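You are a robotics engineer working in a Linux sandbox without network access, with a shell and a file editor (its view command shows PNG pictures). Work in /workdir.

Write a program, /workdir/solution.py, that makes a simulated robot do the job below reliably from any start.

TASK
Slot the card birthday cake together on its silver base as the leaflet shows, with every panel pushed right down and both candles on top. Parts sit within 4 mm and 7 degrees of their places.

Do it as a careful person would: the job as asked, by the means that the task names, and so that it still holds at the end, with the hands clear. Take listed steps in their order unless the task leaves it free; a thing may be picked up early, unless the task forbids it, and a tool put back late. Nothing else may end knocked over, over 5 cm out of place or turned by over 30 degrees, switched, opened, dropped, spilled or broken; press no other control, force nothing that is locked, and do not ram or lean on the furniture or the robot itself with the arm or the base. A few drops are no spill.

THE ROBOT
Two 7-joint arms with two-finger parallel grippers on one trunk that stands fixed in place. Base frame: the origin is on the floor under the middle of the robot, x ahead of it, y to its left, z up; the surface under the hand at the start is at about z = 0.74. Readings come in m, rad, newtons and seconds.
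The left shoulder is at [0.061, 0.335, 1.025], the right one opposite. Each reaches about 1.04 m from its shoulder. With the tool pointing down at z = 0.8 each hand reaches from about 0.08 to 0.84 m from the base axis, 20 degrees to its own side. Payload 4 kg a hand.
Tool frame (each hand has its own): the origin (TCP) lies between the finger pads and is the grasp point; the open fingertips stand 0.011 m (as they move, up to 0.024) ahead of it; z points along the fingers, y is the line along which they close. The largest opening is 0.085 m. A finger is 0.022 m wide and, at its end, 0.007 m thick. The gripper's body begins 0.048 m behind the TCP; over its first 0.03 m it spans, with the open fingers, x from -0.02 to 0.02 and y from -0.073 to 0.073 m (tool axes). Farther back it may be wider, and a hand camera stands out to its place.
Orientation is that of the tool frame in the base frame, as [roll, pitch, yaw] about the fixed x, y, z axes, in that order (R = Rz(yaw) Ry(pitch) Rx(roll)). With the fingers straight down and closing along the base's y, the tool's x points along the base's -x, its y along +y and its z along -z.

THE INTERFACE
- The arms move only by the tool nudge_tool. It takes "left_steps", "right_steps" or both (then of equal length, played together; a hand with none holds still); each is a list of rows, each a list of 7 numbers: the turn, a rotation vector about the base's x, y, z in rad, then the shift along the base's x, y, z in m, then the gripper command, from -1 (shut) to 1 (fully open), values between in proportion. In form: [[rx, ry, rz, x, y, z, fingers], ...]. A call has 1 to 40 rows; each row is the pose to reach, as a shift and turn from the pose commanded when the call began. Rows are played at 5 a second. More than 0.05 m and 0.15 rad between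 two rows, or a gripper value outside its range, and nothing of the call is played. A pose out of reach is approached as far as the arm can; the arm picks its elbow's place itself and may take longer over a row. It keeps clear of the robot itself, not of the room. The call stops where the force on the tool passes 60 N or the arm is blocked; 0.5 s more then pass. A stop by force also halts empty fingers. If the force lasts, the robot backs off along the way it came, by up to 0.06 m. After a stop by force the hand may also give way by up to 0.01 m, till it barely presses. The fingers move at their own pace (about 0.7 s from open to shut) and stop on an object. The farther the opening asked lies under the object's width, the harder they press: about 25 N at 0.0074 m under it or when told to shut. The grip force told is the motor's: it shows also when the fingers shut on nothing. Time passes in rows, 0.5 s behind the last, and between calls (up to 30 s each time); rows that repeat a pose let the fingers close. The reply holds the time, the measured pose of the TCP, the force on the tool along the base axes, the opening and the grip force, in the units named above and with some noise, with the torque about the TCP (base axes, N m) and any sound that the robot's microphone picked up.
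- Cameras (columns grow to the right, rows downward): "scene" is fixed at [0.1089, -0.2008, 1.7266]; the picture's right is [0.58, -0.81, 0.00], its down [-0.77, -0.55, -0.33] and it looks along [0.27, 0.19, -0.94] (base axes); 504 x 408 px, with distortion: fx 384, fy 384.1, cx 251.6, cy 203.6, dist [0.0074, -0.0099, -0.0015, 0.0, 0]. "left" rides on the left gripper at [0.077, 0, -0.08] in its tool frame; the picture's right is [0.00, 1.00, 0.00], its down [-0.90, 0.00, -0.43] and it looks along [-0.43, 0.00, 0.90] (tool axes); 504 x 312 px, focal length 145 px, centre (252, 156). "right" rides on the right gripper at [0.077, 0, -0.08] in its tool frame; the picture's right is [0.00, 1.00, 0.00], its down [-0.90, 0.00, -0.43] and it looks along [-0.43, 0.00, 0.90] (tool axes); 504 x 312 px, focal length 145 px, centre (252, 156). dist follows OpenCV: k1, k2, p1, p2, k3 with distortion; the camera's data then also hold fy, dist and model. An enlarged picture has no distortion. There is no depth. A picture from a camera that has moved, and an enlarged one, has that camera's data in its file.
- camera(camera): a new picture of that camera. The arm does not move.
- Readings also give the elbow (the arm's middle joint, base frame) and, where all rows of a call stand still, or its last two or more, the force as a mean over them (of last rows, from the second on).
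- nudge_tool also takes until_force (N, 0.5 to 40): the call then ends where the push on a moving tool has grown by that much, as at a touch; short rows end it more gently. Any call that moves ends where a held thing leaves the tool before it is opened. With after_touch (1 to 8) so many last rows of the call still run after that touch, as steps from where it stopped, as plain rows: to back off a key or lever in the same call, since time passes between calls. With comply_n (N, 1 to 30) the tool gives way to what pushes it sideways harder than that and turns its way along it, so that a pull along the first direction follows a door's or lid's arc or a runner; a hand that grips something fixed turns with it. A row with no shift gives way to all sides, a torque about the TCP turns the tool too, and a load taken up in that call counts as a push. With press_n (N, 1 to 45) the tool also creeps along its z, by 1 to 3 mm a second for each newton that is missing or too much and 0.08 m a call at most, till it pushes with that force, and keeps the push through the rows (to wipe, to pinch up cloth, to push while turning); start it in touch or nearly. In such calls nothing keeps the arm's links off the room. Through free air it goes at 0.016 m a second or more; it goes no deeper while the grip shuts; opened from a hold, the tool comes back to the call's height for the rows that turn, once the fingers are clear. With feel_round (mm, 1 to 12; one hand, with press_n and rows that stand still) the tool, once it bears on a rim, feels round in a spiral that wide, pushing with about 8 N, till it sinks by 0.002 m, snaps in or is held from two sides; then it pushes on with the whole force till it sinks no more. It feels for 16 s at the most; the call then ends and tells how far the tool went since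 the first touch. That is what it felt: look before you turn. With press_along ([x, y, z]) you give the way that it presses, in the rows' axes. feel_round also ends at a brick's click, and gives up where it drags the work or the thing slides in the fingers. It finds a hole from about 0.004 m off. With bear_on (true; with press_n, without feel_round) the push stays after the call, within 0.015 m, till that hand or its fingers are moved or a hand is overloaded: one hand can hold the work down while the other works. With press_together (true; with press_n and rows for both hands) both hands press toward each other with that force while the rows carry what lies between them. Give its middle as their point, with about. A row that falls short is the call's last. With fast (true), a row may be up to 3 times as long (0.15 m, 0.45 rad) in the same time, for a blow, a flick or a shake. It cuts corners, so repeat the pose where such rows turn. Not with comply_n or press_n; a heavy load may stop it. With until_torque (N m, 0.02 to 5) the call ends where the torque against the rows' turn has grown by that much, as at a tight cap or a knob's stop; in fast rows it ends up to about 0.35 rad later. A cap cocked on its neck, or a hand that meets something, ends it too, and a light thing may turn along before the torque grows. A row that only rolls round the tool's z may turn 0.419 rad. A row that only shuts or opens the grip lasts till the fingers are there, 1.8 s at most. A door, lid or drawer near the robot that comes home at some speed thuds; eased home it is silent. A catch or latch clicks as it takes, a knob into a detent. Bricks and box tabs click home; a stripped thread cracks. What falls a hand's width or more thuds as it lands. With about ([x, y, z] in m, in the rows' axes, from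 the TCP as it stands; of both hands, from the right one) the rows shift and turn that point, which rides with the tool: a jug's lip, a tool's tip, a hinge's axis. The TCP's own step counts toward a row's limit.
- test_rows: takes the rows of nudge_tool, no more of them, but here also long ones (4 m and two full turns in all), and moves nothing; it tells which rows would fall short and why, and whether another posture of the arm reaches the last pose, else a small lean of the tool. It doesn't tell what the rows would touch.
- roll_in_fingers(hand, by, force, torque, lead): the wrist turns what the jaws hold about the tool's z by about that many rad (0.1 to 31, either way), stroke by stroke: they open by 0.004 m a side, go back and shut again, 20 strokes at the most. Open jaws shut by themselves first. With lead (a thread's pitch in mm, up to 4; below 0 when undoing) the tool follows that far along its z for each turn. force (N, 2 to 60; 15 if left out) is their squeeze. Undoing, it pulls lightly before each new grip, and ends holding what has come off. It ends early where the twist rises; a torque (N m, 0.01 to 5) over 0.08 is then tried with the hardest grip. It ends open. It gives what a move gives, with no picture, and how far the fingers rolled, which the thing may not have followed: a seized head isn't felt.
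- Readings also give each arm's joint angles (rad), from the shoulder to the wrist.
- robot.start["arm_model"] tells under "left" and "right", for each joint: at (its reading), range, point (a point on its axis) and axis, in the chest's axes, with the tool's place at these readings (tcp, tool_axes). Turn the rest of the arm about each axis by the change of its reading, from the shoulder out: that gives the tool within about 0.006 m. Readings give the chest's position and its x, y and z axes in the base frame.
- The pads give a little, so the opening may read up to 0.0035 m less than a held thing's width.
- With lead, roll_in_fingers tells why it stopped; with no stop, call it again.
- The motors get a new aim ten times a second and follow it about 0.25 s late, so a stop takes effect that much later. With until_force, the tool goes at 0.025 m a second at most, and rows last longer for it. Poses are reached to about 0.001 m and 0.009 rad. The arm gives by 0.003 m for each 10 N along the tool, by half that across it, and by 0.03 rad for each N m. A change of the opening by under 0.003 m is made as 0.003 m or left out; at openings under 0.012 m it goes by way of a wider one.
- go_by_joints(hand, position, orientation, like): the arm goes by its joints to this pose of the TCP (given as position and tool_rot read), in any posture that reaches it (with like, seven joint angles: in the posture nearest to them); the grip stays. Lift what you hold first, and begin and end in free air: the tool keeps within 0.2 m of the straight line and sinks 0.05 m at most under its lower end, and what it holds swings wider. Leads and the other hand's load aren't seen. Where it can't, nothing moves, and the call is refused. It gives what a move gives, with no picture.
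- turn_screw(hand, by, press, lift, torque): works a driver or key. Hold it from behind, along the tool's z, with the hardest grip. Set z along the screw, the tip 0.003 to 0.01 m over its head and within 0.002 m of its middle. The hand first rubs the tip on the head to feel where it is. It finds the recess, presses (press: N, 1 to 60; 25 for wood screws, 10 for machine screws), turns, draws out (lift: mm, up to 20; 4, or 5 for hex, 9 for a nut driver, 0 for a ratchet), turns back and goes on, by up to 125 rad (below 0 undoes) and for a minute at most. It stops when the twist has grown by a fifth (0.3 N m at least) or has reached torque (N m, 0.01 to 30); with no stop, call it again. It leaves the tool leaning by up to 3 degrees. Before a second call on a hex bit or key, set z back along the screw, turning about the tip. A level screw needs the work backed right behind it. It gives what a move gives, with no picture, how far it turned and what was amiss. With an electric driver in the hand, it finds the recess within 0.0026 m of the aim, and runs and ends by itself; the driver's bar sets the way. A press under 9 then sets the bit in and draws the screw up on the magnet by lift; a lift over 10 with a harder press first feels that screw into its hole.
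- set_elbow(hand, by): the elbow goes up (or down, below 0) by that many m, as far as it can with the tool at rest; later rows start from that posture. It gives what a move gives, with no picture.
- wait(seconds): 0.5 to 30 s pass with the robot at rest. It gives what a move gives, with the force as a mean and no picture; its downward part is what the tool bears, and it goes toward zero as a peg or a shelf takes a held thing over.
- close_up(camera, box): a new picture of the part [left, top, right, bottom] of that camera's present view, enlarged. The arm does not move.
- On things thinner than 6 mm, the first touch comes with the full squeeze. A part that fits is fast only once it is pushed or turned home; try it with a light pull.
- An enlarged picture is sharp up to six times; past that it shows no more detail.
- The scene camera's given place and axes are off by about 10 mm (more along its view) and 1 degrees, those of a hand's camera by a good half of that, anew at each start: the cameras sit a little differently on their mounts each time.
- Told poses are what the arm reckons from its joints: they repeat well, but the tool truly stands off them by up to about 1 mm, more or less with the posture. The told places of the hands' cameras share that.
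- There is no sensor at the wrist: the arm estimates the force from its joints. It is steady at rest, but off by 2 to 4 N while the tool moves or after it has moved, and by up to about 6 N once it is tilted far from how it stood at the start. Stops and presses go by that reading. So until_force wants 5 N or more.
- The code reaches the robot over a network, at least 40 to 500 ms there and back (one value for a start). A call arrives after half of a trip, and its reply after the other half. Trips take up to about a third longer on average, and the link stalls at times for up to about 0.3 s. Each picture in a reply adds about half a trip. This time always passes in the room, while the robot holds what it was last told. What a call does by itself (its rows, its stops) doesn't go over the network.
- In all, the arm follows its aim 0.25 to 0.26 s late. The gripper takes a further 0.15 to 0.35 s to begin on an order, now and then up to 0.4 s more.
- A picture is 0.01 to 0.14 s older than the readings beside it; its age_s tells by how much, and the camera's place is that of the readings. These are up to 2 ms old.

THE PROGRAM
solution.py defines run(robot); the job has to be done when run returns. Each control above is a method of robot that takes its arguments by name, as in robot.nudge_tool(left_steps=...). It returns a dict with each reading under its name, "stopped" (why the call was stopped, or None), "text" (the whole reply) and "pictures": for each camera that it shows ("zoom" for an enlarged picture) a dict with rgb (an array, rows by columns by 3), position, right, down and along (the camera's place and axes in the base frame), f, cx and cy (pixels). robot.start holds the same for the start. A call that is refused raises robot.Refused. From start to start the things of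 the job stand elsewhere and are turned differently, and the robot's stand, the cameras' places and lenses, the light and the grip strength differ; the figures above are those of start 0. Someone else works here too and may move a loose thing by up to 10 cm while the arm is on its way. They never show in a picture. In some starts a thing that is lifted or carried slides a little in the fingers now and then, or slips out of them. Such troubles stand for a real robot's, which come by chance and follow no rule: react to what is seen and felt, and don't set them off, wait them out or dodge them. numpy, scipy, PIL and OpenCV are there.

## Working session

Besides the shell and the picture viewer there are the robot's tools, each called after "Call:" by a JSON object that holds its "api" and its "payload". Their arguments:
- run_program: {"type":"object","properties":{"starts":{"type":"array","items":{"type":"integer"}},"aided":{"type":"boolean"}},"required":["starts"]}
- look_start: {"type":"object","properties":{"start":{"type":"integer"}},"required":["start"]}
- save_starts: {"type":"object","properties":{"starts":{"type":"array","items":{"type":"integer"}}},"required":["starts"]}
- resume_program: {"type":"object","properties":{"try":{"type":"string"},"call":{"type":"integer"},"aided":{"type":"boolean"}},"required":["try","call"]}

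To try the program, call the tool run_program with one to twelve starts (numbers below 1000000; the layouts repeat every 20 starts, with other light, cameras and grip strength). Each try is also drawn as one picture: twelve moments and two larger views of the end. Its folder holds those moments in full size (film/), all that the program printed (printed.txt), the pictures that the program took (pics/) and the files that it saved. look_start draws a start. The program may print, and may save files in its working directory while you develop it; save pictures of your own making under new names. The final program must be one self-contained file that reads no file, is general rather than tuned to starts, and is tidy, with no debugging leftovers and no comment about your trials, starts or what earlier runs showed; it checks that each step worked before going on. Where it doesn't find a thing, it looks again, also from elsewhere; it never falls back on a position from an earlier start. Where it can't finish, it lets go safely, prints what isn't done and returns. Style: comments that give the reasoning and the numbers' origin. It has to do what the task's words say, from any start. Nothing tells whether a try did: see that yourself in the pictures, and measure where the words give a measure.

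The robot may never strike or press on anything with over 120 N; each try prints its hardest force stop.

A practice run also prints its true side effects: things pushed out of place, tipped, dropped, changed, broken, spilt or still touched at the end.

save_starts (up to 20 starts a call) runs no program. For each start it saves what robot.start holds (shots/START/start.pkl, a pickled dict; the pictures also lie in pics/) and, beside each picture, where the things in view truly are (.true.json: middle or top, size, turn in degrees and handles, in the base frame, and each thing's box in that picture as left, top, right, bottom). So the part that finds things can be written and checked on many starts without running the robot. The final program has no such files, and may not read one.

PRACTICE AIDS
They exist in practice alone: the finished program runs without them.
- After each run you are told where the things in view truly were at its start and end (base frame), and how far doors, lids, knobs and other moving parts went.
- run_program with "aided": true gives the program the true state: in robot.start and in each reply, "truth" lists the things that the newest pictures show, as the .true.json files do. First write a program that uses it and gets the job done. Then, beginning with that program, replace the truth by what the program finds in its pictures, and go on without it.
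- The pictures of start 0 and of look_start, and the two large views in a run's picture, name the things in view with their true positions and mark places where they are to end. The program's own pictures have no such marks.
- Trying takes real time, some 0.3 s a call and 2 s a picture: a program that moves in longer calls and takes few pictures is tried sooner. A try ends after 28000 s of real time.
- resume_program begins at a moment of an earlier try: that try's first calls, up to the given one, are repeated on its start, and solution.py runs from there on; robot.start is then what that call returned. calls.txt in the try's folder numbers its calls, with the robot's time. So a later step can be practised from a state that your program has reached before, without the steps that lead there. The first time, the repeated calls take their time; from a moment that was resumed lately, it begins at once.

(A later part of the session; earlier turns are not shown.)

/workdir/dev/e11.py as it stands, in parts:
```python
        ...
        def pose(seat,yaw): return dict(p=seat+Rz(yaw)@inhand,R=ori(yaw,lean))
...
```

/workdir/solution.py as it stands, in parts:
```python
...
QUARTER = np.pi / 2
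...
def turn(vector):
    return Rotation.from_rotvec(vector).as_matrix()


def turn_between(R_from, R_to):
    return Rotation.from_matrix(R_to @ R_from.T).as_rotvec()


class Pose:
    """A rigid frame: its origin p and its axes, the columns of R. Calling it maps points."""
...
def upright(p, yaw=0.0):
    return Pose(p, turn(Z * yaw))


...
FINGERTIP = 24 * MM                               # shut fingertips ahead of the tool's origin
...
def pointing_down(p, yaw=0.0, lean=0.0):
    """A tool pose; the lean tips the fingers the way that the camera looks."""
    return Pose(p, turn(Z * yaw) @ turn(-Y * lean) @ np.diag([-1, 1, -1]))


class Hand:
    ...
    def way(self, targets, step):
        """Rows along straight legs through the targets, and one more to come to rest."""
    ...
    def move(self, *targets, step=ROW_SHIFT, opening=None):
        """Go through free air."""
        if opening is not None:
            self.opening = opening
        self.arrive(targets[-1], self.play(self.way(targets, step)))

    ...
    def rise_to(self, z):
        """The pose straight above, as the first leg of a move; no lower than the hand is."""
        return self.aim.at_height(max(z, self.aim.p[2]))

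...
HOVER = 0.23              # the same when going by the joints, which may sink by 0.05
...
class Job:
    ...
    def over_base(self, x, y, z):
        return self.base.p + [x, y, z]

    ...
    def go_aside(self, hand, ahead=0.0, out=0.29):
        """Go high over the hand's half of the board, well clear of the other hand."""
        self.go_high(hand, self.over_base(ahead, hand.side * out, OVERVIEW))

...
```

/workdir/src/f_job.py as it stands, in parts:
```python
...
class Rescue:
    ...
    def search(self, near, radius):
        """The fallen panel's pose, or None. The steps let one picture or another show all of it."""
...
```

Call:
{"api": "run_program", "payload": {"starts": [5,11,4,12], "aided": true}}

```text
start 5: the program ran to its end; ended at 25 s after 10 calls; force stops 0; side effects: none; picture: runs/038_start5/film.png
truly, at the start (base frame, m): low pink card panel middle [0.278, 0.255, 0.771], turned -90.0 degrees; medium pink card panel middle [0.447, 0.255, 0.785], turned -90.0 degrees; tall pink card panel middle [0.503, 0.255, 0.798], turned -90.0 degrees; medium pink card panel middle [0.391, 0.255, 0.785], turned -90.0 degrees; low pink card panel middle [0.334, 0.255, 0.771], turned -90.0 degrees; low cream card panel middle [0.334, -0.325, 0.767], turned -90.0 degrees; medium cream card panel middle [0.39, -0.325, 0.781], turned -90.0 degrees; tall cream card panel middle [0.502, -0.325, 0.794], turned -90.0 degrees; medium cream card panel middle [0.446, -0.325, 0.781], turned -90.0 degrees; low cream card panel middle [0.278, -0.325, 0.767], turned -90.0 degrees; card candle middle [0.275, 0.005, 0.777], turned -90.0 degrees; card candle middle [0.275, -0.075, 0.777], turned -90.0 degrees; birthday cake leaflet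 middle [0.688, 0.094, 0.873], turned -94.0 degrees; slotted silver base middle [0.415, -0.035, 0.756], turned -90.0 degrees; blue project board middle [0.39, -0.035, 0.751], turned -90.0 degrees
truly, at the end (base frame, m): low pink card panel middle [0.278, 0.255, 0.771], turned -90.0 degrees; medium pink card panel middle [0.447, 0.255, 0.785], turned -90.0 degrees; tall pink card panel middle [0.503, 0.255, 0.798], turned -90.0 degrees; medium pink card panel middle [0.391, 0.255, 0.785], turned -90.0 degrees; low pink card panel middle [0.334, 0.255, 0.771], turned -90.0 degrees; low cream card panel middle [0.334, -0.325, 0.767], turned -90.0 degrees; medium cream card panel middle [0.39, -0.325, 0.781], turned -90.0 degrees; tall cream card panel middle [0.502, -0.325, 0.794], turned -90.0 degrees; medium cream card panel middle [0.446, -0.325, 0.781], turned -90.0 degrees; low cream card panel middle [0.278, -0.325, 0.767], turned -90.0 degrees; card candle middle [0.275, 0.005, 0.777], turned -90.0 degrees; card candle middle [0.275, -0.075, 0.777], turned -90.0 degrees; birthday cake leaflet middle [0.688, 0.094, 0.873], turned -94.0 degrees; slotted silver base middle [0.415, -0.035, 0.756], turned -90.0 degrees; pack of backing boards middle [0.55, 0.655, 0.749], turned -2.0 degrees; blue project board middle [0.39, -0.035, 0.751], turned -90.0 degrees
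FAIL left it found no way there; nothing moved
fail left [0.27, 0.13, 0.08, 1.66, -0.01, 1.35, -0.19] [0.12, 0.32, 1.44] [1.0, 0.0, 0.0]
FAIL right it found no way there; nothing moved
fail right [-0.12, 0.12, -0.15, 1.68, 0.02, 1.34, -0.03] [0.11, -0.34, 1.44] [-1.0, 1.0, -0.0]

start 11: the program ran to its end; ended at 49 s after 16 calls; force stops 0; side effects: none; picture: runs/038_start11/film.png
truly, at the start (base frame, m): low pink card panel middle [0.328, 0.205, 0.771], turned -90.0 degrees; medium pink card panel middle [0.497, 0.205, 0.785], turned -90.0 degrees; tall pink card panel middle [0.553, 0.205, 0.798], turned -90.0 degrees; medium pink card panel middle [0.441, 0.205, 0.785], turned -90.0 degrees; low pink card panel middle [0.384, 0.205, 0.771], turned -90.0 degrees; low cream card panel middle [0.384, -0.375, 0.767], turned -90.0 degrees; medium cream card panel middle [0.44, -0.375, 0.781], turned -90.0 degrees; tall cream card panel middle [0.552, -0.375, 0.794], turned -90.0 degrees; medium cream card panel middle [0.496, -0.375, 0.781], turned -90.0 degrees; low cream card panel middle [0.328, -0.375, 0.767], turned -90.0 degrees; card candle middle [0.325, -0.045, 0.777], turned -90.0 degrees; card candle middle [0.325, -0.125, 0.777], turned -90.0 degrees; slotted silver base middle [0.465, -0.085, 0.756], turned -90.0 degrees; blue project board middle [0.44, -0.085, 0.751], turned -90.0 degrees; birthday cake leaflet middle [0.765, -0.023, 0.873], turned -76.0 degrees
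truly, at the end (base frame, m): low pink card panel middle [0.328, 0.205, 0.771], turned -90.0 degrees; medium pink card panel middle [0.497, 0.205, 0.785], turned -90.0 degrees; tall pink card panel middle [0.553, 0.205, 0.798], turned -90.0 degrees; medium pink card panel middle [0.441, 0.205, 0.785], turned -90.0 degrees; low pink card panel middle [0.384, 0.205, 0.771], turned -90.0 degrees; low cream card panel middle [0.384, -0.375, 0.767], turned -90.0 degrees; medium cream card panel middle [0.44, -0.375, 0.781], turned -90.0 degrees; tall cream card panel middle [0.552, -0.375, 0.794], turned -90.0 degrees; medium cream card panel middle [0.496, -0.375, 0.781], turned -90.0 degrees; low cream card panel middle [0.328, -0.375, 0.767], turned -90.0 degrees; card candle middle [0.325, -0.125, 0.777], turned -90.0 degrees; slotted silver base middle [0.465, -0.085, 0.756], turned -90.0 degrees; blue project board middle [0.44, -0.085, 0.751], turned -90.0 degrees; pack of backing boards middle [0.6, 0.605, 0.749], turned -2.0 degrees
FAIL left it found no way there; nothing moved
fail left [0.41, 0.27, 0.15, 1.48, -0.04, 1.39, -0.25] [0.17, 0.29, 1.43] [0.0, -0.0, 0.0]
hi right [1.75, 0.58, 0.77, 1.77, 0.28, 1.62, 2.35] [0.03, -0.1, 1.37] [-0.0, -0.0, -0.0]
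lo right [1.56, 1.04, 0.48, 1.86, 0.13, 1.12, 2.13] [0.07, 0.03, 1.23] [-0.0, 0.0, -0.0]
in right [1.54, 1.02, 0.52, 2.12, 0.19, 0.86, 2.11] [0.08, 0.03, 1.24] [-0.0, -0.0, 0.0]
back right [0.91, 0.37, 1.15, 1.56, -0.34, 1.44, 1.83] [0.16, -0.21, 1.42] [0.0, -0.0, 0.0]

start 4: the program ran to its end; ended at 44 s after 16 calls; force stops 0; side effects: none; picture: runs/038_start4/film.png
truly, at the start (base frame, m): low pink card panel middle [0.278, 0.355, 0.771], turned -90.0 degrees; medium pink card panel middle [0.447, 0.355, 0.785], turned -90.0 degrees; tall pink card panel middle [0.503, 0.355, 0.798], turned -90.0 degrees; medium pink card panel middle [0.391, 0.355, 0.785], turned -90.0 degrees; low pink card panel middle [0.334, 0.355, 0.771], turned -90.0 degrees; low cream card panel middle [0.334, -0.225, 0.767], turned -90.0 degrees; medium cream card panel middle [0.39, -0.225, 0.781], turned -90.0 degrees; tall cream card panel middle [0.502, -0.225, 0.794], turned -90.0 degrees; medium cream card panel middle [0.446, -0.225, 0.781], turned -90.0 degrees; low cream card panel middle [0.278, -0.225, 0.767], turned -90.0 degrees; card candle middle [0.275, 0.105, 0.777], turned -90.0 degrees; card candle middle [0.275, 0.025, 0.777], turned -90.0 degrees; birthday cake leaflet middle [0.684, 0.133, 0.873], turned -90.0 degrees; slotted silver base middle [0.415, 0.065, 0.756], turned -90.0 degrees; blue project board middle [0.39, 0.065, 0.751], turned -90.0 degrees
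truly, at the end (base frame, m): low pink card panel middle [0.278, 0.355, 0.771], turned -90.0 degrees; medium pink card panel middle [0.447, 0.355, 0.785], turned -90.0 degrees; tall pink card panel middle [0.503, 0.355, 0.798], turned -90.0 degrees; medium pink card panel middle [0.391, 0.355, 0.785], turned -90.0 degrees; low pink card panel middle [0.334, 0.355, 0.771], turned -90.0 degrees; low cream card panel middle [0.334, -0.225, 0.767], turned -90.0 degrees; medium cream card panel middle [0.39, -0.225, 0.781], turned -90.0 degrees; tall cream card panel middle [0.502, -0.225, 0.794], turned -90.0 degrees; medium cream card panel middle [0.446, -0.225, 0.781], turned -90.0 degrees; low cream card panel middle [0.278, -0.225, 0.767], turned -90.0 degrees; card candle middle [0.275, 0.105, 0.777], turned -90.0 degrees; card candle middle [0.275, 0.025, 0.777], turned -90.0 degrees; slotted silver base middle [0.415, 0.065, 0.756], turned -90.0 degrees; birthday cake leaflet middle [0.684, 0.133, 0.873], turned -90.0 degrees; pack of backing boards middle [0.55, 0.755, 0.749], turned -2.0 degrees; blue project board middle [0.39, 0.065, 0.751], turned -90.0 degrees
hi left [1.82, 0.58, 0.69, 1.74, 0.22, 1.71, 2.24] [0.01, 0.1, 1.38] [-0.0, 0.0, 1.0]
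lo left [1.61, 1.02, 0.37, 1.83, 0.13, 1.19, 2.0] [0.05, -0.03, 1.24] [-0.0, -0.0, 0.0]
in left [1.6, 0.99, 0.39, 2.12, 0.17, 0.94, 1.98] [0.05, -0.02, 1.25] [-0.0, 1.0, -0.0]
back left [1.06, 0.18, 1.06, 1.69, -0.16, 1.36, 1.6] [0.11, 0.26, 1.44] [-0.0, -0.0, 0.0]
FAIL right it found no way there; nothing moved
fail right [0.34, 0.15, 0.07, 1.64, -0.01, 1.35, -0.27] [0.12, -0.31, 1.44] [-0.0, 0.0, 0.0]

start 12: the program ran to its end; ended at 46 s after 16 calls; force stops 0; side effects: none; picture: runs/038_start12/film.png
truly, at the start (base frame, m): low pink card panel middle [0.378, 0.405, 0.771], turned -90.0 degrees; medium pink card panel middle [0.547, 0.405, 0.785], turned -90.0 degrees; tall pink card panel middle [0.603, 0.405, 0.798], turned -90.0 degrees; medium pink card panel middle [0.491, 0.405, 0.785], turned -90.0 degrees; low pink card panel middle [0.434, 0.405, 0.771], turned -90.0 degrees; low cream card panel middle [0.434, -0.175, 0.767], turned -90.0 degrees; medium cream card panel middle [0.49, -0.175, 0.781], turned -90.0 degrees; tall cream card panel middle [0.602, -0.175, 0.794], turned -90.0 degrees; medium cream card panel middle [0.546, -0.175, 0.781], turned -90.0 degrees; low cream card panel middle [0.378, -0.175, 0.767], turned -90.0 degrees; card candle middle [0.375, 0.155, 0.777], turned -90.0 degrees; card candle middle [0.375, 0.075, 0.777], turned -90.0 degrees; slotted silver base middle [0.515, 0.115, 0.756], turned -90.0 degrees; blue project board middle [0.49, 0.115, 0.751], turned -90.0 degrees; birthday cake leaflet middle [0.806, 0.153, 0.873], turned -85.0 degrees
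truly, at the end (base frame, m): low pink card panel middle [0.378, 0.405, 0.771], turned -90.0 degrees; medium pink card panel middle [0.547, 0.405, 0.785], turned -90.0 degrees; tall pink card panel middle [0.603, 0.405, 0.798], turned -90.0 degrees; medium pink card panel middle [0.491, 0.405, 0.785], turned -90.0 degrees; low pink card panel middle [0.434, 0.405, 0.771], turned -90.0 degrees; low cream card panel middle [0.434, -0.175, 0.767], turned -90.0 degrees; medium cream card panel middle [0.49, -0.175, 0.781], turned -90.0 degrees; tall cream card panel middle [0.602, -0.175, 0.794], turned -90.0 degrees; medium cream card panel middle [0.546, -0.175, 0.781], turned -90.0 degrees; low cream card panel middle [0.378, -0.175, 0.767], turned -90.0 degrees; card candle middle [0.375, 0.155, 0.777], turned -90.0 degrees; card candle middle [0.375, 0.075, 0.777], turned -90.0 degrees; slotted silver base middle [0.515, 0.115, 0.756], turned -90.0 degrees; blue project board middle [0.49, 0.115, 0.751], turned -90.0 degrees; pack of backing boards middle [0.65, 0.805, 0.749], turned -2.0 degrees
hi left [1.67, 0.59, 0.85, 1.8, 0.34, 1.52, 2.45] [0.04, 0.09, 1.37] [-1.0, -0.0, -0.0]
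lo left [1.54, 1.09, 0.64, 1.89, 0.1, 1.02, 2.31] [0.08, -0.04, 1.22] [0.0, -0.0, -0.0]
in left [1.5, 1.08, 0.69, 2.14, 0.15, 0.75, 2.32] [0.09, -0.04, 1.22] [-0.0, -0.0, 0.0]
back left [0.74, 0.54, 1.22, 1.4, -0.5, 1.54, 2.01] [0.23, 0.19, 1.38] [0.0, 0.0, 1.0]
FAIL right it found no way there; nothing moved
fail right [0.46, 0.42, 0.21, 1.28, -0.09, 1.46, -0.25] [0.22, -0.26, 1.41] [-0.0, 0.0, 0.0]
```

```bash
cd /workdir && cat > dev/x5.py <<'E'

def run(robot):
    job=Job(robot)
    def show(tag,h):
        r=robot.wait(seconds=.5); print(tag,h.name,np.round(r[h.name+'_joint angles'],2).tolist(),np.round(r[h.name+'_elbow'],2).tolist(),np.round((h.pose.p-h.aim.p)*1e3).tolist())
    hand,other=job.hands; side=1
    for B in ((.415,-.035),(.465,-.085),(.415,-.085),(.515,-.115),(.465,.015),(.565,.115)):
        print(B)
        job.base=upright([B[0],B[1],.762])
        try:
            job.go_aside(other,.56-B[0],.4); job.go_aside(hand)
            def tool(y,z,lean=55):
                tip=[B[0]-.185-.018,B[1]+side*y,z]
                R=turn(-Z*side*.22)@turn(X*side*np.radians(lean))@pointing_down(tip).R
                return Pose(tip,R)*Pose([0,side*.0065,-FINGERTIP])
            hand.move(pointing_down(job.over_base(-.1,side*.15,HOVER),side*QUARTER)); show('via',hand)
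            hand.move(tool(.12,.92,20)); show('hi',hand)
            for T in ([tool(.10,.83),tool(.10,.745),tool(.15,.745)],[tool(.14,.83),tool(.14,.745),tool(.17,.745)]):
                rows=[[*turn_between(hand.aim.R,p.R),*(p.p-hand.aim.p),-1] for p in hand.way(T,.03)]
                print('   ',len(rows),robot.test_rows(left_steps=np.array(rows).tolist())['text'][:500])
            hand.move(pointing_down(job.over_base(-.1,side*.15,HOVER),side*QUARTER)); show('back',hand)
        except (Trouble,robot.Refused) as e: print('FAIL',hand.name,e); show('fail',hand); hand.move(hand.rise_to(1.0))
E
cat src/*.py dev/x5.py > solution.py
```

```text
(no output)
```

Call:
{"api": "run_program", "payload": {"starts": [7], "aided": true}}

```text
start 7: the program ran to its end; ended at 119 s after 60 calls; force stops 0; side effects: none; picture: runs/039_start7/film.png
truly, at the start (base frame, m): low pink card panel middle [0.428, 0.305, 0.771], turned -90.0 degrees; medium pink card panel middle [0.597, 0.305, 0.785], turned -90.0 degrees; tall pink card panel middle [0.653, 0.305, 0.798], turned -90.0 degrees; medium pink card panel middle [0.541, 0.305, 0.785], turned -90.0 degrees; low pink card panel middle [0.484, 0.305, 0.771], turned -90.0 degrees; low cream card panel middle [0.484, -0.275, 0.767], turned -90.0 degrees; medium cream card panel middle [0.54, -0.275, 0.781], turned -90.0 degrees; tall cream card panel middle [0.652, -0.275, 0.794], turned -90.0 degrees; medium cream card panel middle [0.596, -0.275, 0.781], turned -90.0 degrees; low cream card panel middle [0.428, -0.275, 0.767], turned -90.0 degrees; card candle middle [0.425, 0.055, 0.777], turned -90.0 degrees; card candle middle [0.425, -0.025, 0.777], turned -90.0 degrees; slotted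 silver base middle [0.565, 0.015, 0.756], turned -90.0 degrees; blue project board middle [0.54, 0.015, 0.751], turned -90.0 degrees; birthday cake leaflet middle [0.851, -0.047, 0.873], turned -95.0 degrees
truly, at the end (base frame, m): low pink card panel middle [0.428, 0.305, 0.771], turned -90.0 degrees; medium pink card panel middle [0.597, 0.305, 0.785], turned -90.0 degrees; tall pink card panel middle [0.653, 0.305, 0.798], turned -90.0 degrees; medium pink card panel middle [0.541, 0.305, 0.785], turned -90.0 degrees; low pink card panel middle [0.484, 0.305, 0.771], turned -90.0 degrees; low cream card panel middle [0.484, -0.275, 0.767], turned -90.0 degrees; medium cream card panel middle [0.54, -0.275, 0.781], turned -90.0 degrees; tall cream card panel middle [0.652, -0.275, 0.794], turned -90.0 degrees; medium cream card panel middle [0.596, -0.275, 0.781], turned -90.0 degrees; low cream card panel middle [0.428, -0.275, 0.767], turned -90.0 degrees; card candle middle [0.425, 0.055, 0.777], turned -90.0 degrees; card candle middle [0.425, -0.025, 0.777], turned -90.0 degrees; slotted silver base middle [0.565, 0.015, 0.756], turned -90.0 degrees; blue project board middle [0.54, 0.015, 0.751], turned -90.0 degrees; birthday cake leaflet middle [0.851, -0.047, 0.873], turned -95.0 degrees
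(0.415, -0.035)
via left [0.46, 0.14, -0.26, 1.9, 0.03, 1.11, 0.84] [0.11, 0.31, 1.44] [-1.0, -0.0, 0.0]
hi left [0.72, 0.37, -0.65, 1.91, 0.38, 1.28, 1.81] [0.18, 0.24, 1.42] [-0.0, 0.0, 0.0]
    11 every row is in reach
    11 every row is in reach
back left [0.44, 0.14, -0.29, 1.9, 0.04, 1.11, 0.83] [0.11, 0.31, 1.44] [0.0, 0.0, 0.0]
(0.465, -0.085)
via left [0.55, 0.3, -0.22, 1.7, 0.07, 1.16, 0.78] [0.17, 0.27, 1.43] [-0.0, -0.0, -0.0]
hi left [0.75, 0.5, -0.59, 1.7, 0.44, 1.36, 1.87] [0.21, 0.2, 1.4] [-0.0, -0.0, 0.0]
    11 every row is in reach
    11 every row is in reach
back left [0.53, 0.29, -0.23, 1.7, 0.07, 1.16, 0.79] [0.17, 0.27, 1.43] [1.0, 0.0, 1.0]
(0.415, -0.085)
via left [0.58, 0.22, -0.27, 1.81, 0.07, 1.13, 0.69] [0.14, 0.29, 1.44] [-0.0, -1.0, -0.0]
hi left [0.79, 0.48, -0.66, 1.76, 0.41, 1.36, 1.75] [0.2, 0.2, 1.4] [0.0, 0.0, 0.0]
    11 every row is in reach
    11 every row is in reach
back left [0.55, 0.22, -0.3, 1.81, 0.07, 1.13, 0.69] [0.14, 0.29, 1.44] [0.0, -0.0, 1.0]
(0.515, -0.115)
via left [0.56, 0.42, -0.19, 1.52, 0.08, 1.22, 0.81] [0.21, 0.24, 1.41] [-0.0, -0.0, 0.0]
hi left [0.73, 0.6, -0.57, 1.53, 0.49, 1.43, 1.94] [0.24, 0.18, 1.37] [-1.0, -0.0, 0.0]
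    11 every row is in reach
    11 every row is in reach
back left [0.56, 0.42, -0.2, 1.52, 0.08, 1.22, 0.81] [0.21, 0.24, 1.41] [-0.0, 1.0, -0.0]
(0.465, 0.015)
via left [0.23, 0.17, -0.3, 1.87, 0.06, 1.11, 1.01] [0.13, 0.32, 1.44] [-1.0, -0.0, -0.0]
hi left [0.48, 0.33, -0.69, 1.98, 0.43, 1.24, 1.97] [0.18, 0.28, 1.43] [-0.0, -0.0, -0.0]
    11 every row is in reach
    10 every row is in reach
back left [0.22, 0.17, -0.32, 1.86, 0.06, 1.12, 1.01] [0.13, 0.32, 1.44] [-0.0, 0.0, 1.0]
(0.565, 0.115)
via left [0.15, 0.3, -0.0, 1.69, 0.0, 1.16, 1.41] [0.18, 0.32, 1.43] [0.0, 0.0, 0.0]
hi left [0.34, 0.26, -0.34, 2.0, 0.45, 1.1, 2.44] [0.16, 0.3, 1.43] [0.0, 0.0, -0.0]
    11 every row is in reach
    11 every row is in reach
back left [0.15, 0.3, -0.01, 1.69, 0.01, 1.16, 1.41] [0.18, 0.32, 1.43] [0.0, 0.0, -0.0]
```

```bash
cd /workdir && for f in dev/e1[5-9].py dev/x[1-3].py; do echo "== $f"; head -c 1500 $f; done; ls -la runs | awk '{print $NF}' | tr '\n' ' '
```

```text
== dev/e15.py
def run(robot):
    b=Bot(robot); b.v=False
    def tr(n): 
        t=[t for t in b.last['truth'] if t['name'].startswith(n)]
        return t[0] if t else None
    def card():
        t=tr('tall pink'); s=tr('slotted')
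        return (t['centre'],t['yaw'],t['tilt'],t['foot_top_z'],s and s['centre'][:2]) if t else None
    def mv(tag,p=None,**k):
        o=b.move('left',p,**k)
        if 'press_n' in k: b.p['left']=np.array(o['left_position'])
        print(tag,o['left_position'],np.round(o['left_ft_force'],1).tolist(),o['left_width'],card())
        return o
    c=np.array(card()[0]); B=np.array(tr('slotted')['centre'])
    R=ori(PI/2+.3); p=np.r_[c[0]+.005,c[1],.93]
    o=robot.go_by_joints(hand='left',position=p.tolist(),orientation=Rot.from_matrix(R).as_euler('xyz').tolist(),like=[0,0.3,0,1.6,0,1.3,1.57]); b.last=o; b.p['left']=p; b.R['left']=R
    mv('over',np.r_[p[:2],.785],g=gw(.016))
    mv('press',np.r_[p[:2],.765],step=.002,until_force=6)
    mv('load',hold=3,press_n=7)
    mv('drag',b.p['left']+[0,.012,0],step=.005,press_n=7)
    mv('drag',b.p['left']+[-.04,0,0],R=ori(PI/2+.3-.4),step=.005,rs=.05,press_n=7)
    mv('drag',b.p['left']+[-.02,-.012,0],R=ori(.3),step=.005,rs=.07,press_n=7)
    mv('up',b.p['left']+[0,0,.05])
    b.shot('left','a')
== dev/e16.py
def run(robot):
    b=Bot(robot); b.v=False
    def tr(n): 
        t=[t for t in b.last['truth'] if t['name'].startswith(n)]
        return t[0] if t else None
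    def card():
        t=tr('tall pink'); s=tr('slotted')
        return (t['centre'],t['yaw'],t['tilt'],t['foot_top_z'],s and s['centre'][:2]) if t else None
    def mv(tag,p=None,**k):
        o=b.move('left',p,**k)
        if 'press_n' in k: b.p['left']=np.array(o['left_position'])
        print(tag,o['left_position'],np.round(o['left_ft_force'],1).tolist(),o['left_width'],card())
        return o
    def goj(h,p,R,like):
        o=robot.go_by_joints(hand=h,position=np.array(p).tolist(),orientation=Rot.from_matrix(R).as_euler('xyz').tolist(),like=like); b.last=o; b.p[h]=np.array(p); b.R[h]=R
    c=np.array(card()[0]); B=np.array(tr('slotted')['centre'])
    goj('left',[B[0],B[1]+.02,1.0],ori(PI/2),[0,0.3,0,1.6,0,1.3,1.57])
    b.move('right',[B[0],B[1]-.24,1.0],ori(-PI),); b.move('right',[B[0],B[1]-.2,0.97],ori(-1.5*PI,0.9))
    for w in (0,.006,.014,.03):
        b.move('left',g=gw(w),hold=3); print(w,b.last['left_width'])
        b.shot('right','prof%d'%(w*1000),boxat(b,'right',b.p['left']+[0,0,.03],3))
    b.move('right',[B[0],B[1]-.3,1.05],ori(-PI))
    g=np.r_[c[:2],0.847-0.02+0.024]
    b.move('left',g+[0,0,.1],g=gw(.022)); b.move('left',g); b.move('left',g=-1,hold=0); b.move('left',g+[0,0,.13])
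    foot=np.array([B[0],B[1]+.10,.752])
    b.move('left',foot+[0,0,.23],ori(PI)); b.move('left',foot+[0,0,.101])
== dev/e17.py
def run(robot):
    b=Bot(robot); b.v=False
    def tr(n): 
        t=[t for t in b.last['truth'] if t['name'].startswith(n)]
        return t[0] if t else None
    def card():
        t=tr('tall pink'); s=tr('slotted')
        return (t['centre'],t['yaw'],t['tilt'],t['foot_top_z'],s and s['centre'][1]) if t else None
    f=open('log.txt','w')
    def say(tag):
        o=b.last; print(tag,o['left_position'][1:],np.round(o['left_ft_force'],1).tolist()[1:],card(),file=f,flush=True)
    def mv(p=None,**k): return b.move('left',p,**k)
    H=.097; w=.022
    for lean0,beta,sl in ((.11,PI/2,1),(.11,0,1),(0,0,.5),(.11,0,.5),(.11,PI/4,1),(.11,PI/2,1)):
        c=np.array(tr('tall pink')['centre']); B=np.array(tr('slotted')['centre'])
        rim=B[1]+.085; z0=[.75]
        def tool(r,z,s=0,lean=lean0,beta=beta):
            R=Rz(beta-PI/2)@Rx(-lean)@ori(PI)
            corner=np.array([-.011,-w/2,.0235-s])
            off=np.array([.011*np.sin(beta),0,0])*0
            return np.array([c[0],rim+r,z0[0]+z])-R@corner+off,R
        r0=c[1]+H/2-rim+.004
        p,R=tool(r0,.012)
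        print('---',lean0,beta,sl,'corner check',(R@[-.011,-w/2,0]).round(3),file=f)
        mv(p+[0,0,.04],R=R,g=gw(w)); mv(p)
        o=mv(tool(r0,-.008)[0],step=.002,until_force=5); say('touch')
        z0[0]+=o['left_position'][2]-tool(r0,0)[0][2]
        path=[tool(r,-.0004) for r in np.linspace(r0,H-.002,6)]
        for z in (.002,.005,.009,.014,.02,.027,.035,.043,.051,.058,.064):
            t=np.arcsin(z/== dev/e18.py
def run(robot):
    job=Job(robot); L,R=job.hands
    L.unwind([.47,.3,1.1]); R.unwind([.47,-.3,1.1])
    P=np.array([0.47,0.07,0.93])
    R.move(pointing_down([.47,-.1,1.0],R.inward,0.7))
    R.move(pointing_down([.47,-.04,.9],R.inward,0.9))
    import pickle
    out={}
    for tag,yaw in (('a',2),('b',3)):
        for w in (0,.006,.014):
            L.move(pointing_down(P,yaw*QUARTER),opening=w); L.set_fingers(w)
            v=R.look(P+corners([-.07,-.0,-.03],[.07,0,.07]))
            ax=Y if tag=='b' else X
            us=np.arange(-70,70,.2)*MM; zs=np.arange(80,-35,-.2)*MM
            pts=L.pose.p+us[None,:,None]*X+zs[:,None,None]*Z
            im=np.stack([v.sample(v.rgb[...,c],pts,0) for c in range(3)],-1)
            out[tag,w]=im; print(tag,w,L.width,v.camera.p-L.pose.p)
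    pickle.dump(out,open('out.pkl','wb'))
== dev/e19.py

_lower=Job.lower
def lower(self,seat,catch):
    h=_lower(self,seat,catch)
    part=self.todo[0]; k=12-len(self.todo)
    if k not in (0,6,10) or abs(h)>3*MM: return h
    hand=self.worker
    def up(z=catch+4*MM): hand.move(self.holding_at((hand.pose*hand.held).at_height(seat.p[2]+z)),step=.01)
    up(catch-5*MM); mid=(hand.pose*hand.held).p; up(catch+6*MM); self.see_base()
    bias=(mid-self.seat(part).p)*[1,1,0]; _log('EXP bias',_r(bias,2))
    def trial(al,ac,how):
        up(); self.see_base(); s=self.seat(part).shifted(bias); b0=self.base.p
        line=s.shifted(s.R@[al*MM,ac*MM,0])
        hand.play([self.holding_at(line.shifted(Z*(catch+3*MM)))]*2)
        t0=_ST['clock']
        if how=='tap':
            hand.push(self.holding_at(line.shifted(Z*(catch-4*MM))),step=4*MM); txt=''
        elif how=='feel':
            hand.play([self.holding_at(line.shifted(Z*(catch+.5*MM)))]*2)
            o=self.robot.nudge_tool(**{hand.name+'_steps':[[0,0,0,0,0,0,-1]]*2},press_n=8,feel_round=3)
            hand.read(o); hand.aim=hand.pose; txt=str(o['stopped'])+' | '+' '.join(l for l in o['text'].split('\n') if not l.startswith(('left','right','chest','clock')))
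        else:
            hand.push(self.holding_at(line.shifted(Z*(catch-3*MM))),step=4*MM); txt=''
            for r in (.8,1.5,2.2):
                if (hand.pose*hand.held).p[2]-s.p[2]<catch-2*MM: break
                n=int(6+r*2)
                hand.play([self.holding_at(line.shifted(s.R@[r*MM*np.sin(a),r*MM*np.cos(== dev/x1.py
def run(robot):
    robot=_Rec(robot); job=quick_job(robot); L,R=job.hands; B=job.base.p; edge=B[0]-.185
    job.go_aside(L); job.go_aside(R); scene(job)
    part=job.todo[0]; true_take(job,part,tr('tall pink'))
    lay(job,part,[edge+.012,B[1]+.235],-QUARTER)
    job.go_aside(L,.1); scene(job); _log('laid',st('tall pink'))
    c=np.array(tr('tall pink')['centre'])
    th=np.pi/4; w=.014
    def tool(tip,th=th,w=w):
        Rm=turn(X*th)@pointing_down([0,0,0],0).R
        return Pose(tip-Rm@[0,0,FINGERTIP]-turn(X*th)@(-Y*w/2),Rm)
    top=np.array([edge-.014,c[1]-.0485,.75])
    goj(R,tool(top+[0,-.05,.15]),[.9,.87,0,2.2,.7,-.7,1.5]); _log('at',_ST['last']['right_joint angles'],_ST['last']['right_elbow'])
    R.move(tool(top+[0,-.008,.01]),opening=w)
    R.look(top+corners([-.05]*3,[.05]*3)); scene(job)
    _pk.dump(_REC,open('rec.pkl','wb'))
== dev/x2.py
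def run(robot):
    job=resumed(robot); job.base=upright([.465,.015,.762]); L,R=job.hands; B=job.base.p; edge=B[0]-.185
    def say(tag):
        scene(job); o=_ST['last']; _log(tag,o['right_position'],o['right_ft_force'],o['right_width'],st('tall pink'))
    c=np.array(tr('tall pink')['centre']); H=.097
    th=np.radians(55); w=.013; R.opening=w; psi=-.2
    def tool(tip,th=th,w=w):
        Rm=turn(Z*psi)@turn(X*th)@pointing_down([0,0,0],0).R
        return Pose(tip-Rm@[0,0,FINGERTIP]-turn(Z*psi)@turn(X*th)@(-Y*w/2),Rm)
    top=np.array([edge-.015,c[1]-.0485,.75])
    R.move(tool(top+[0,-.008,0.012])); R.move(tool(top+[0,-.008,0.002])); 
    s=R.push(tool(top+[0,-.008,-.009])); say('touch'); z=-.009+s; _log('tip z at touch',z)
    z+=.001
    R.move(tool(top+[0,-.008,z]),step=.005); say('clear')
    R.move(tool(top+[0,.010,z]),step=.003); say('under')
    R.set_fingers(0); say('shut')
    for k in range(3):
        R.move(R.aim.shifted(Z*.025+Y*.003),step=.005); say('up')
    R.look(R.pose(corners([-.05]*3,[.05]*3)))
    R.move(pointing_down(R.aim.p+[0,0,.06],0)); say('vertical')
    R.look(R.pose(corners([-.05]*3,[.05]*3)))
    _pk.dump(_REC,open('rec.pkl','wb'))
== dev/x3.py
def run(robot):
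    _seed(robot); rng=_DROP['rng']
    robot=_Rec(robot)
    try:
        job=Job(robot); job.find_base(); job.calibrate(job.worker); job.go_aside(job.worker); job.calibrate(job.watcher)
        out=[]
        parts=leaflet()
        for part in (parts[rng.integers(0,5)],parts[rng.integers(5,10)]):
            pose=job.find(part); job.watch(job.watcher); hand=job.worker
            pose=upright(pose.p,nearest_yaw(pose.yaw,hand.side*2.5*QUARTER))
            if not job.take(part,pose): continue
            _DROP['n']=1
            try: job.carry(part,job.seat(part))
            except Slipped: pass
            _DROP['n']=0
            stop=hand.pose.p.copy(); job.go_aside(job.watcher); job.go_aside(hand); scene(job)
            T=[t for t in _ST['truth'] if t['name'].startswith(part.name[:9])]
            t=max(T,key=lambda t:t['tilt']); c=np.array(t['centre'])
            _log('FELL',part.name,'holder',_r(pose.p-job.base.p,0),'stop',_r(stop-job.base.p,0),'at',_r(c-job.base.p,0),t['yaw'],t['tilt'],t['foot_top_z'])
            idx=[]
            for dx,dy in ((0,0),(-.04,.1),(.02,-.1)):
                spot=np.array([c[0],c[1],job.base.p[2]-BASE_THICKNESS])+rng.uniform(-.025,.025,3)*[1,1,0]
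                hand.move(pointing_down(spot+[dx-.06,dy,0],hand.neutral).at_height(job.base.p[2]+TRAVEL+.03),opening=WIDE)
                hand.look(spot+corners([-.1,-.1,0],[.1,.1,0])); idx.append(len(_REC)-1)
            out.append(dict(part=part.name,idx=idx,mount=(hand.mo368 . .. 002_start1 003_start1 004_start1 005_start1 006_start1 007_start1 008_start1 009_start1 010_start0 010_start2 010_start3 010_start4 010_start5 010_start6 011_start5 012_start11 012_start12 012_start5 012_start7 013_start12 013_start5 013_start7 014_start11 014_start2 014_start24 014_start25 014_start27 014_start28 014_start30 014_start34 015_start11 015_start2 015_start24 015_start30 016_start11 016_start2 016_start24 016_start28 016_start30 016_start41 016_start42 016_start43 017_start41 018_start41 019_start1 020_start1 021_start1 022_start1 023_start1 024_start1 025_start1 026_start43 027_start27 027_start28 027_start34 028_start100 028_start101 028_start102 028_start103 028_start104 028_start105 028_start106 028_start107 028_start108 028_start109 028_start110 028_start111 029_start1 030_start1 031_start1 032_start0 032_start1 032_start2 032_start3 032_start4 032_start5 032_start6 032_start7 033_start1 033_start7 034_start1 034_start7 035_start1 036_start1 037_start1 038_start11 038_start12 038_start4 038_start5 039_start7 
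```

```bash
cd /workdir && for r in 019 020 021 022 023; do echo "== $r"; tail -n 8 runs/${r}_start1/printed.txt | cut -c1-200; done
```

```text
== 019
over [0.465, 0.1639, 0.7848] [-0.4, 0.6, -0.4] 0.02 ([0.465, 0.164, 0.751], 0.0, 90, [0.75, 0.752], [0.465, 0.015])
STOP stopped in row 8 (left hand): the force on the tool changed by as much as was asked; the commanded pose now lies on the row's line, as far along as the tool got []
press [0.465, 0.1637, 0.7767] [-0.5, 0.6, 0.5] 0.02 ([0.465, 0.164, 0.751], 0.0, 90, [0.75, 0.752], [0.465, 0.015])
load [0.4652, 0.1636, 0.7766] [-1.6, 0.8, 7.6] 0.02 ([0.465, 0.164, 0.751], 0.0, 90, [0.75, 0.752], [0.465, 0.015])
drag [0.4174, 0.1635, 0.7767] [2.8, 1.0, 4.8] 0.02 ([0.431, 0.164, 0.751], 0.0, 90, [0.75, 0.752], [0.465, 0.015])
turn [0.417, 0.1643, 0.7763] [1.8, 0.0, 6.5] 0.02 ([0.431, 0.165, 0.751], 0.0, 90, [0.75, 0.752], [0.465, 0.015])
back [0.4641, 0.1593, 0.7766] [-3.7, 1.8, 9.3] 0.02 ([0.455, 0.163, 0.751], -6.0, 90, [0.75, 0.752], [0.465, 0.015])
up [0.4648, 0.1593, 0.7939] [0.0, -0.4, -0.8] 0.02 ([0.455, 0.163, 0.751], -6.0, 90, [0.75, 0.752], [0.465, 0.015])
== 020
start [0.4649, 0.2065, 0.7759] [0.6, 0.9, -0.4] 0.0221 ([0.465, 0.164, 0.751], 0.0, 90, [0.75, 0.752], [0.465, 0.015])
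push [0.4651, 0.1862, 0.7772] [-0.5, 3.1, 6.0] 0.0224 ([0.466, 0.149, 0.751], 0.0, 90, [0.75, 0.752], [0.465, 0.015])
12 [0.4651, 0.1828, 0.7964] [-0.2, -0.2, -1.0] None ([0.466, 0.149, 0.751], 0.0, 90, [0.75, 0.752], [0.465, 0.015])
35 [0.4654, 0.169, 0.8334] [-0.3, 0.7, 0.2] None ([0.466, 0.149, 0.751], 0.0, 90, [0.75, 0.752], [0.465, 0.015])
55 [0.4649, 0.1432, 0.8489] [0.3, 0.7, -0.6] None ([0.466, 0.149, 0.751], 0.0, 90, [0.75, 0.752], [0.465, 0.015])
75 [0.4654, 0.1116, 0.8573] [-0.6, 0.8, -0.1] None ([0.466, 0.149, 0.751], 0.0, 90, [0.75, 0.752], [0.465, 0.015])
shut [0.4651, 0.1114, 0.8569] [-1.2, 0.8, -0.2] 0.0 ([0.466, 0.149, 0.751], 0.0, 90, [0.75, 0.752], [0.465, 0.015])
up [0.4654, 0.1115, 0.8868] [-0.7, -0.7, -1.0] 0.0 ([0.466, 0.149, 0.751], 0.0, 90, [0.75, 0.752], [0.465, 0.015])
== 021
away [0.4647, 0.1775, 0.8022] [-0.9, 0.2, -0.3] 0.0499 ([0.465, 0.148, 0.751], 0.0, 90, [0.75, 0.752], [0.465, 0.015])
over [0.4646, 0.1247, 0.7997] [-0.7, 1.4, 0.2] 0.0 ([0.465, 0.148, 0.751], 0.0, 90, [0.75, 0.752], [0.465, 0.015])
down [0.4642, 0.1138, 0.7802] [-0.7, 0.7, 0.2] 0.0 ([0.465, 0.148, 0.751], 0.0, 90, [0.75, 0.752], [0.465, 0.015])
shove [0.4649, 0.1114, 0.7796] [-0.4, 0.8, 0.4] 0.0 ([0.465, 0.148, 0.751], 0.0, 90, [0.75, 0.752], [0.465, 0.015])
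shove [0.4646, 0.1082, 0.7801] [-0.1, 0.5, 0.7] 0.0 ([0.465, 0.148, 0.751], 0.0, 90, [0.75, 0.752], [0.465, 0.015])
shove [0.4643, 0.1051, 0.7802] [-0.6, 1.9, -0.2] 0.0 ([0.465, 0.148, 0.751], 0.0, 90, [0.75, 0.752], [0.465, 0.015])
shove [0.4651, 0.1019, 0.7802] [0.0, 2.1, 2.7] 0.0 ([0.465, 0.148, 0.751], 0.0, 90, [0.75, 0.752], [0.465, 0.012])
away [0.4648, 0.1094, 0.8099] [-0.7, 0.4, -0.4] 0.0 ([0.465, 0.148, 0.751], 0.0, 90, [0.75, 0.752], [0.465, 0.012])
== 022
STOP stopped in row 10 (left hand): the force on the tool changed by as much as was asked; the commanded pose now lies on the row's line, as far along as the tool got []
STOP stopped in row 8 (left hand): the force on the tool changed by as much as was asked; the commanded pose now lies on the row's line, as far along as the tool got []
STOP stopped in row 8 (left hand): the force on the tool changed by as much as was asked; the commanded pose now lies on the row's line, as far along as the tool got []
== 023
STOP stopped in row 9 (left hand): the force on the tool changed by as much as was asked; the commanded pose now lies on the row's line, as far along as the tool got []
STOP stopped in row 7 (left hand): the force on the tool changed by as much as was asked; the commanded pose now lies on the row's line, as far along as the tool got []
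STOP stopped in row 8 (left hand): the force on the tool changed by as much as was asked; the commanded pose now lies on the row's line, as far along as the tool got []
STOP stopped in row 7 (left hand): the force on the tool changed by as much as was asked; the commanded pose now lies on the row's line, as far along as the tool got []
STOP stopped in row 7 (left hand): the force on the tool changed by as much as was asked; the commanded pose now lies on the row's line, as far along as the tool got []
STOP stopped in row 9 (left hand): the force on the tool changed by as much as was asked; the commanded pose now lies on the row's line, as far along as the tool got []
```

```bash
cd /workdir && python - <<'E'
import glob,re
for f in sorted(glob.glob('runs/0*/log.txt')):
    if f[5:8]>'028': continue
    for l in open(f):
        m=re.search(r'track_base moved \[(.*?),(.*?)\]',l)
        if m and abs(float(m[1]))+abs(float(m[2]))>5: print(f,l[:130].strip())
        m=re.search(r'match_standing from guess \[(.*?),(.*?),',l)
        if m and abs(float(m[1]))+abs(float(m[2]))>25: print(f,l[:130].strip())
E
ls runs/028_start100; grep -il "moved\|someone" runs/028_start10*/*.txt runs/028_start10*/*.json 2>/dev/null | head
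```

```text
runs/026_start43/log.txt 233.4 #127 track_base moved [1.99, 3.88] yaw -0.07 err [0.2, 0.4, 0.2] tyaw -90.0 ttilt 0
runs/026_start43/log.txt 1060.6 #579 track_base moved [1.77, -4.04] yaw -0.15 err [0.3, 0.9, 0.2] tyaw -90.0 ttilt 0
runs/028_start110/log.txt 144.8 #76 match_standing from guess [-29.3, 0.5, 0.0] yaw 89.9
calls.txt
film
film.png
log.txt
pics
printed.txt
rec.pkl
solution.py
runs/028_start100/log.txt
runs/028_start101/log.txt
runs/028_start102/log.txt
runs/028_start103/log.txt
runs/028_start104/log.txt
runs/028_start105/log.txt
runs/028_start106/log.txt
runs/028_start107/log.txt
runs/028_start108/log.txt
runs/028_start109/log.txt
```

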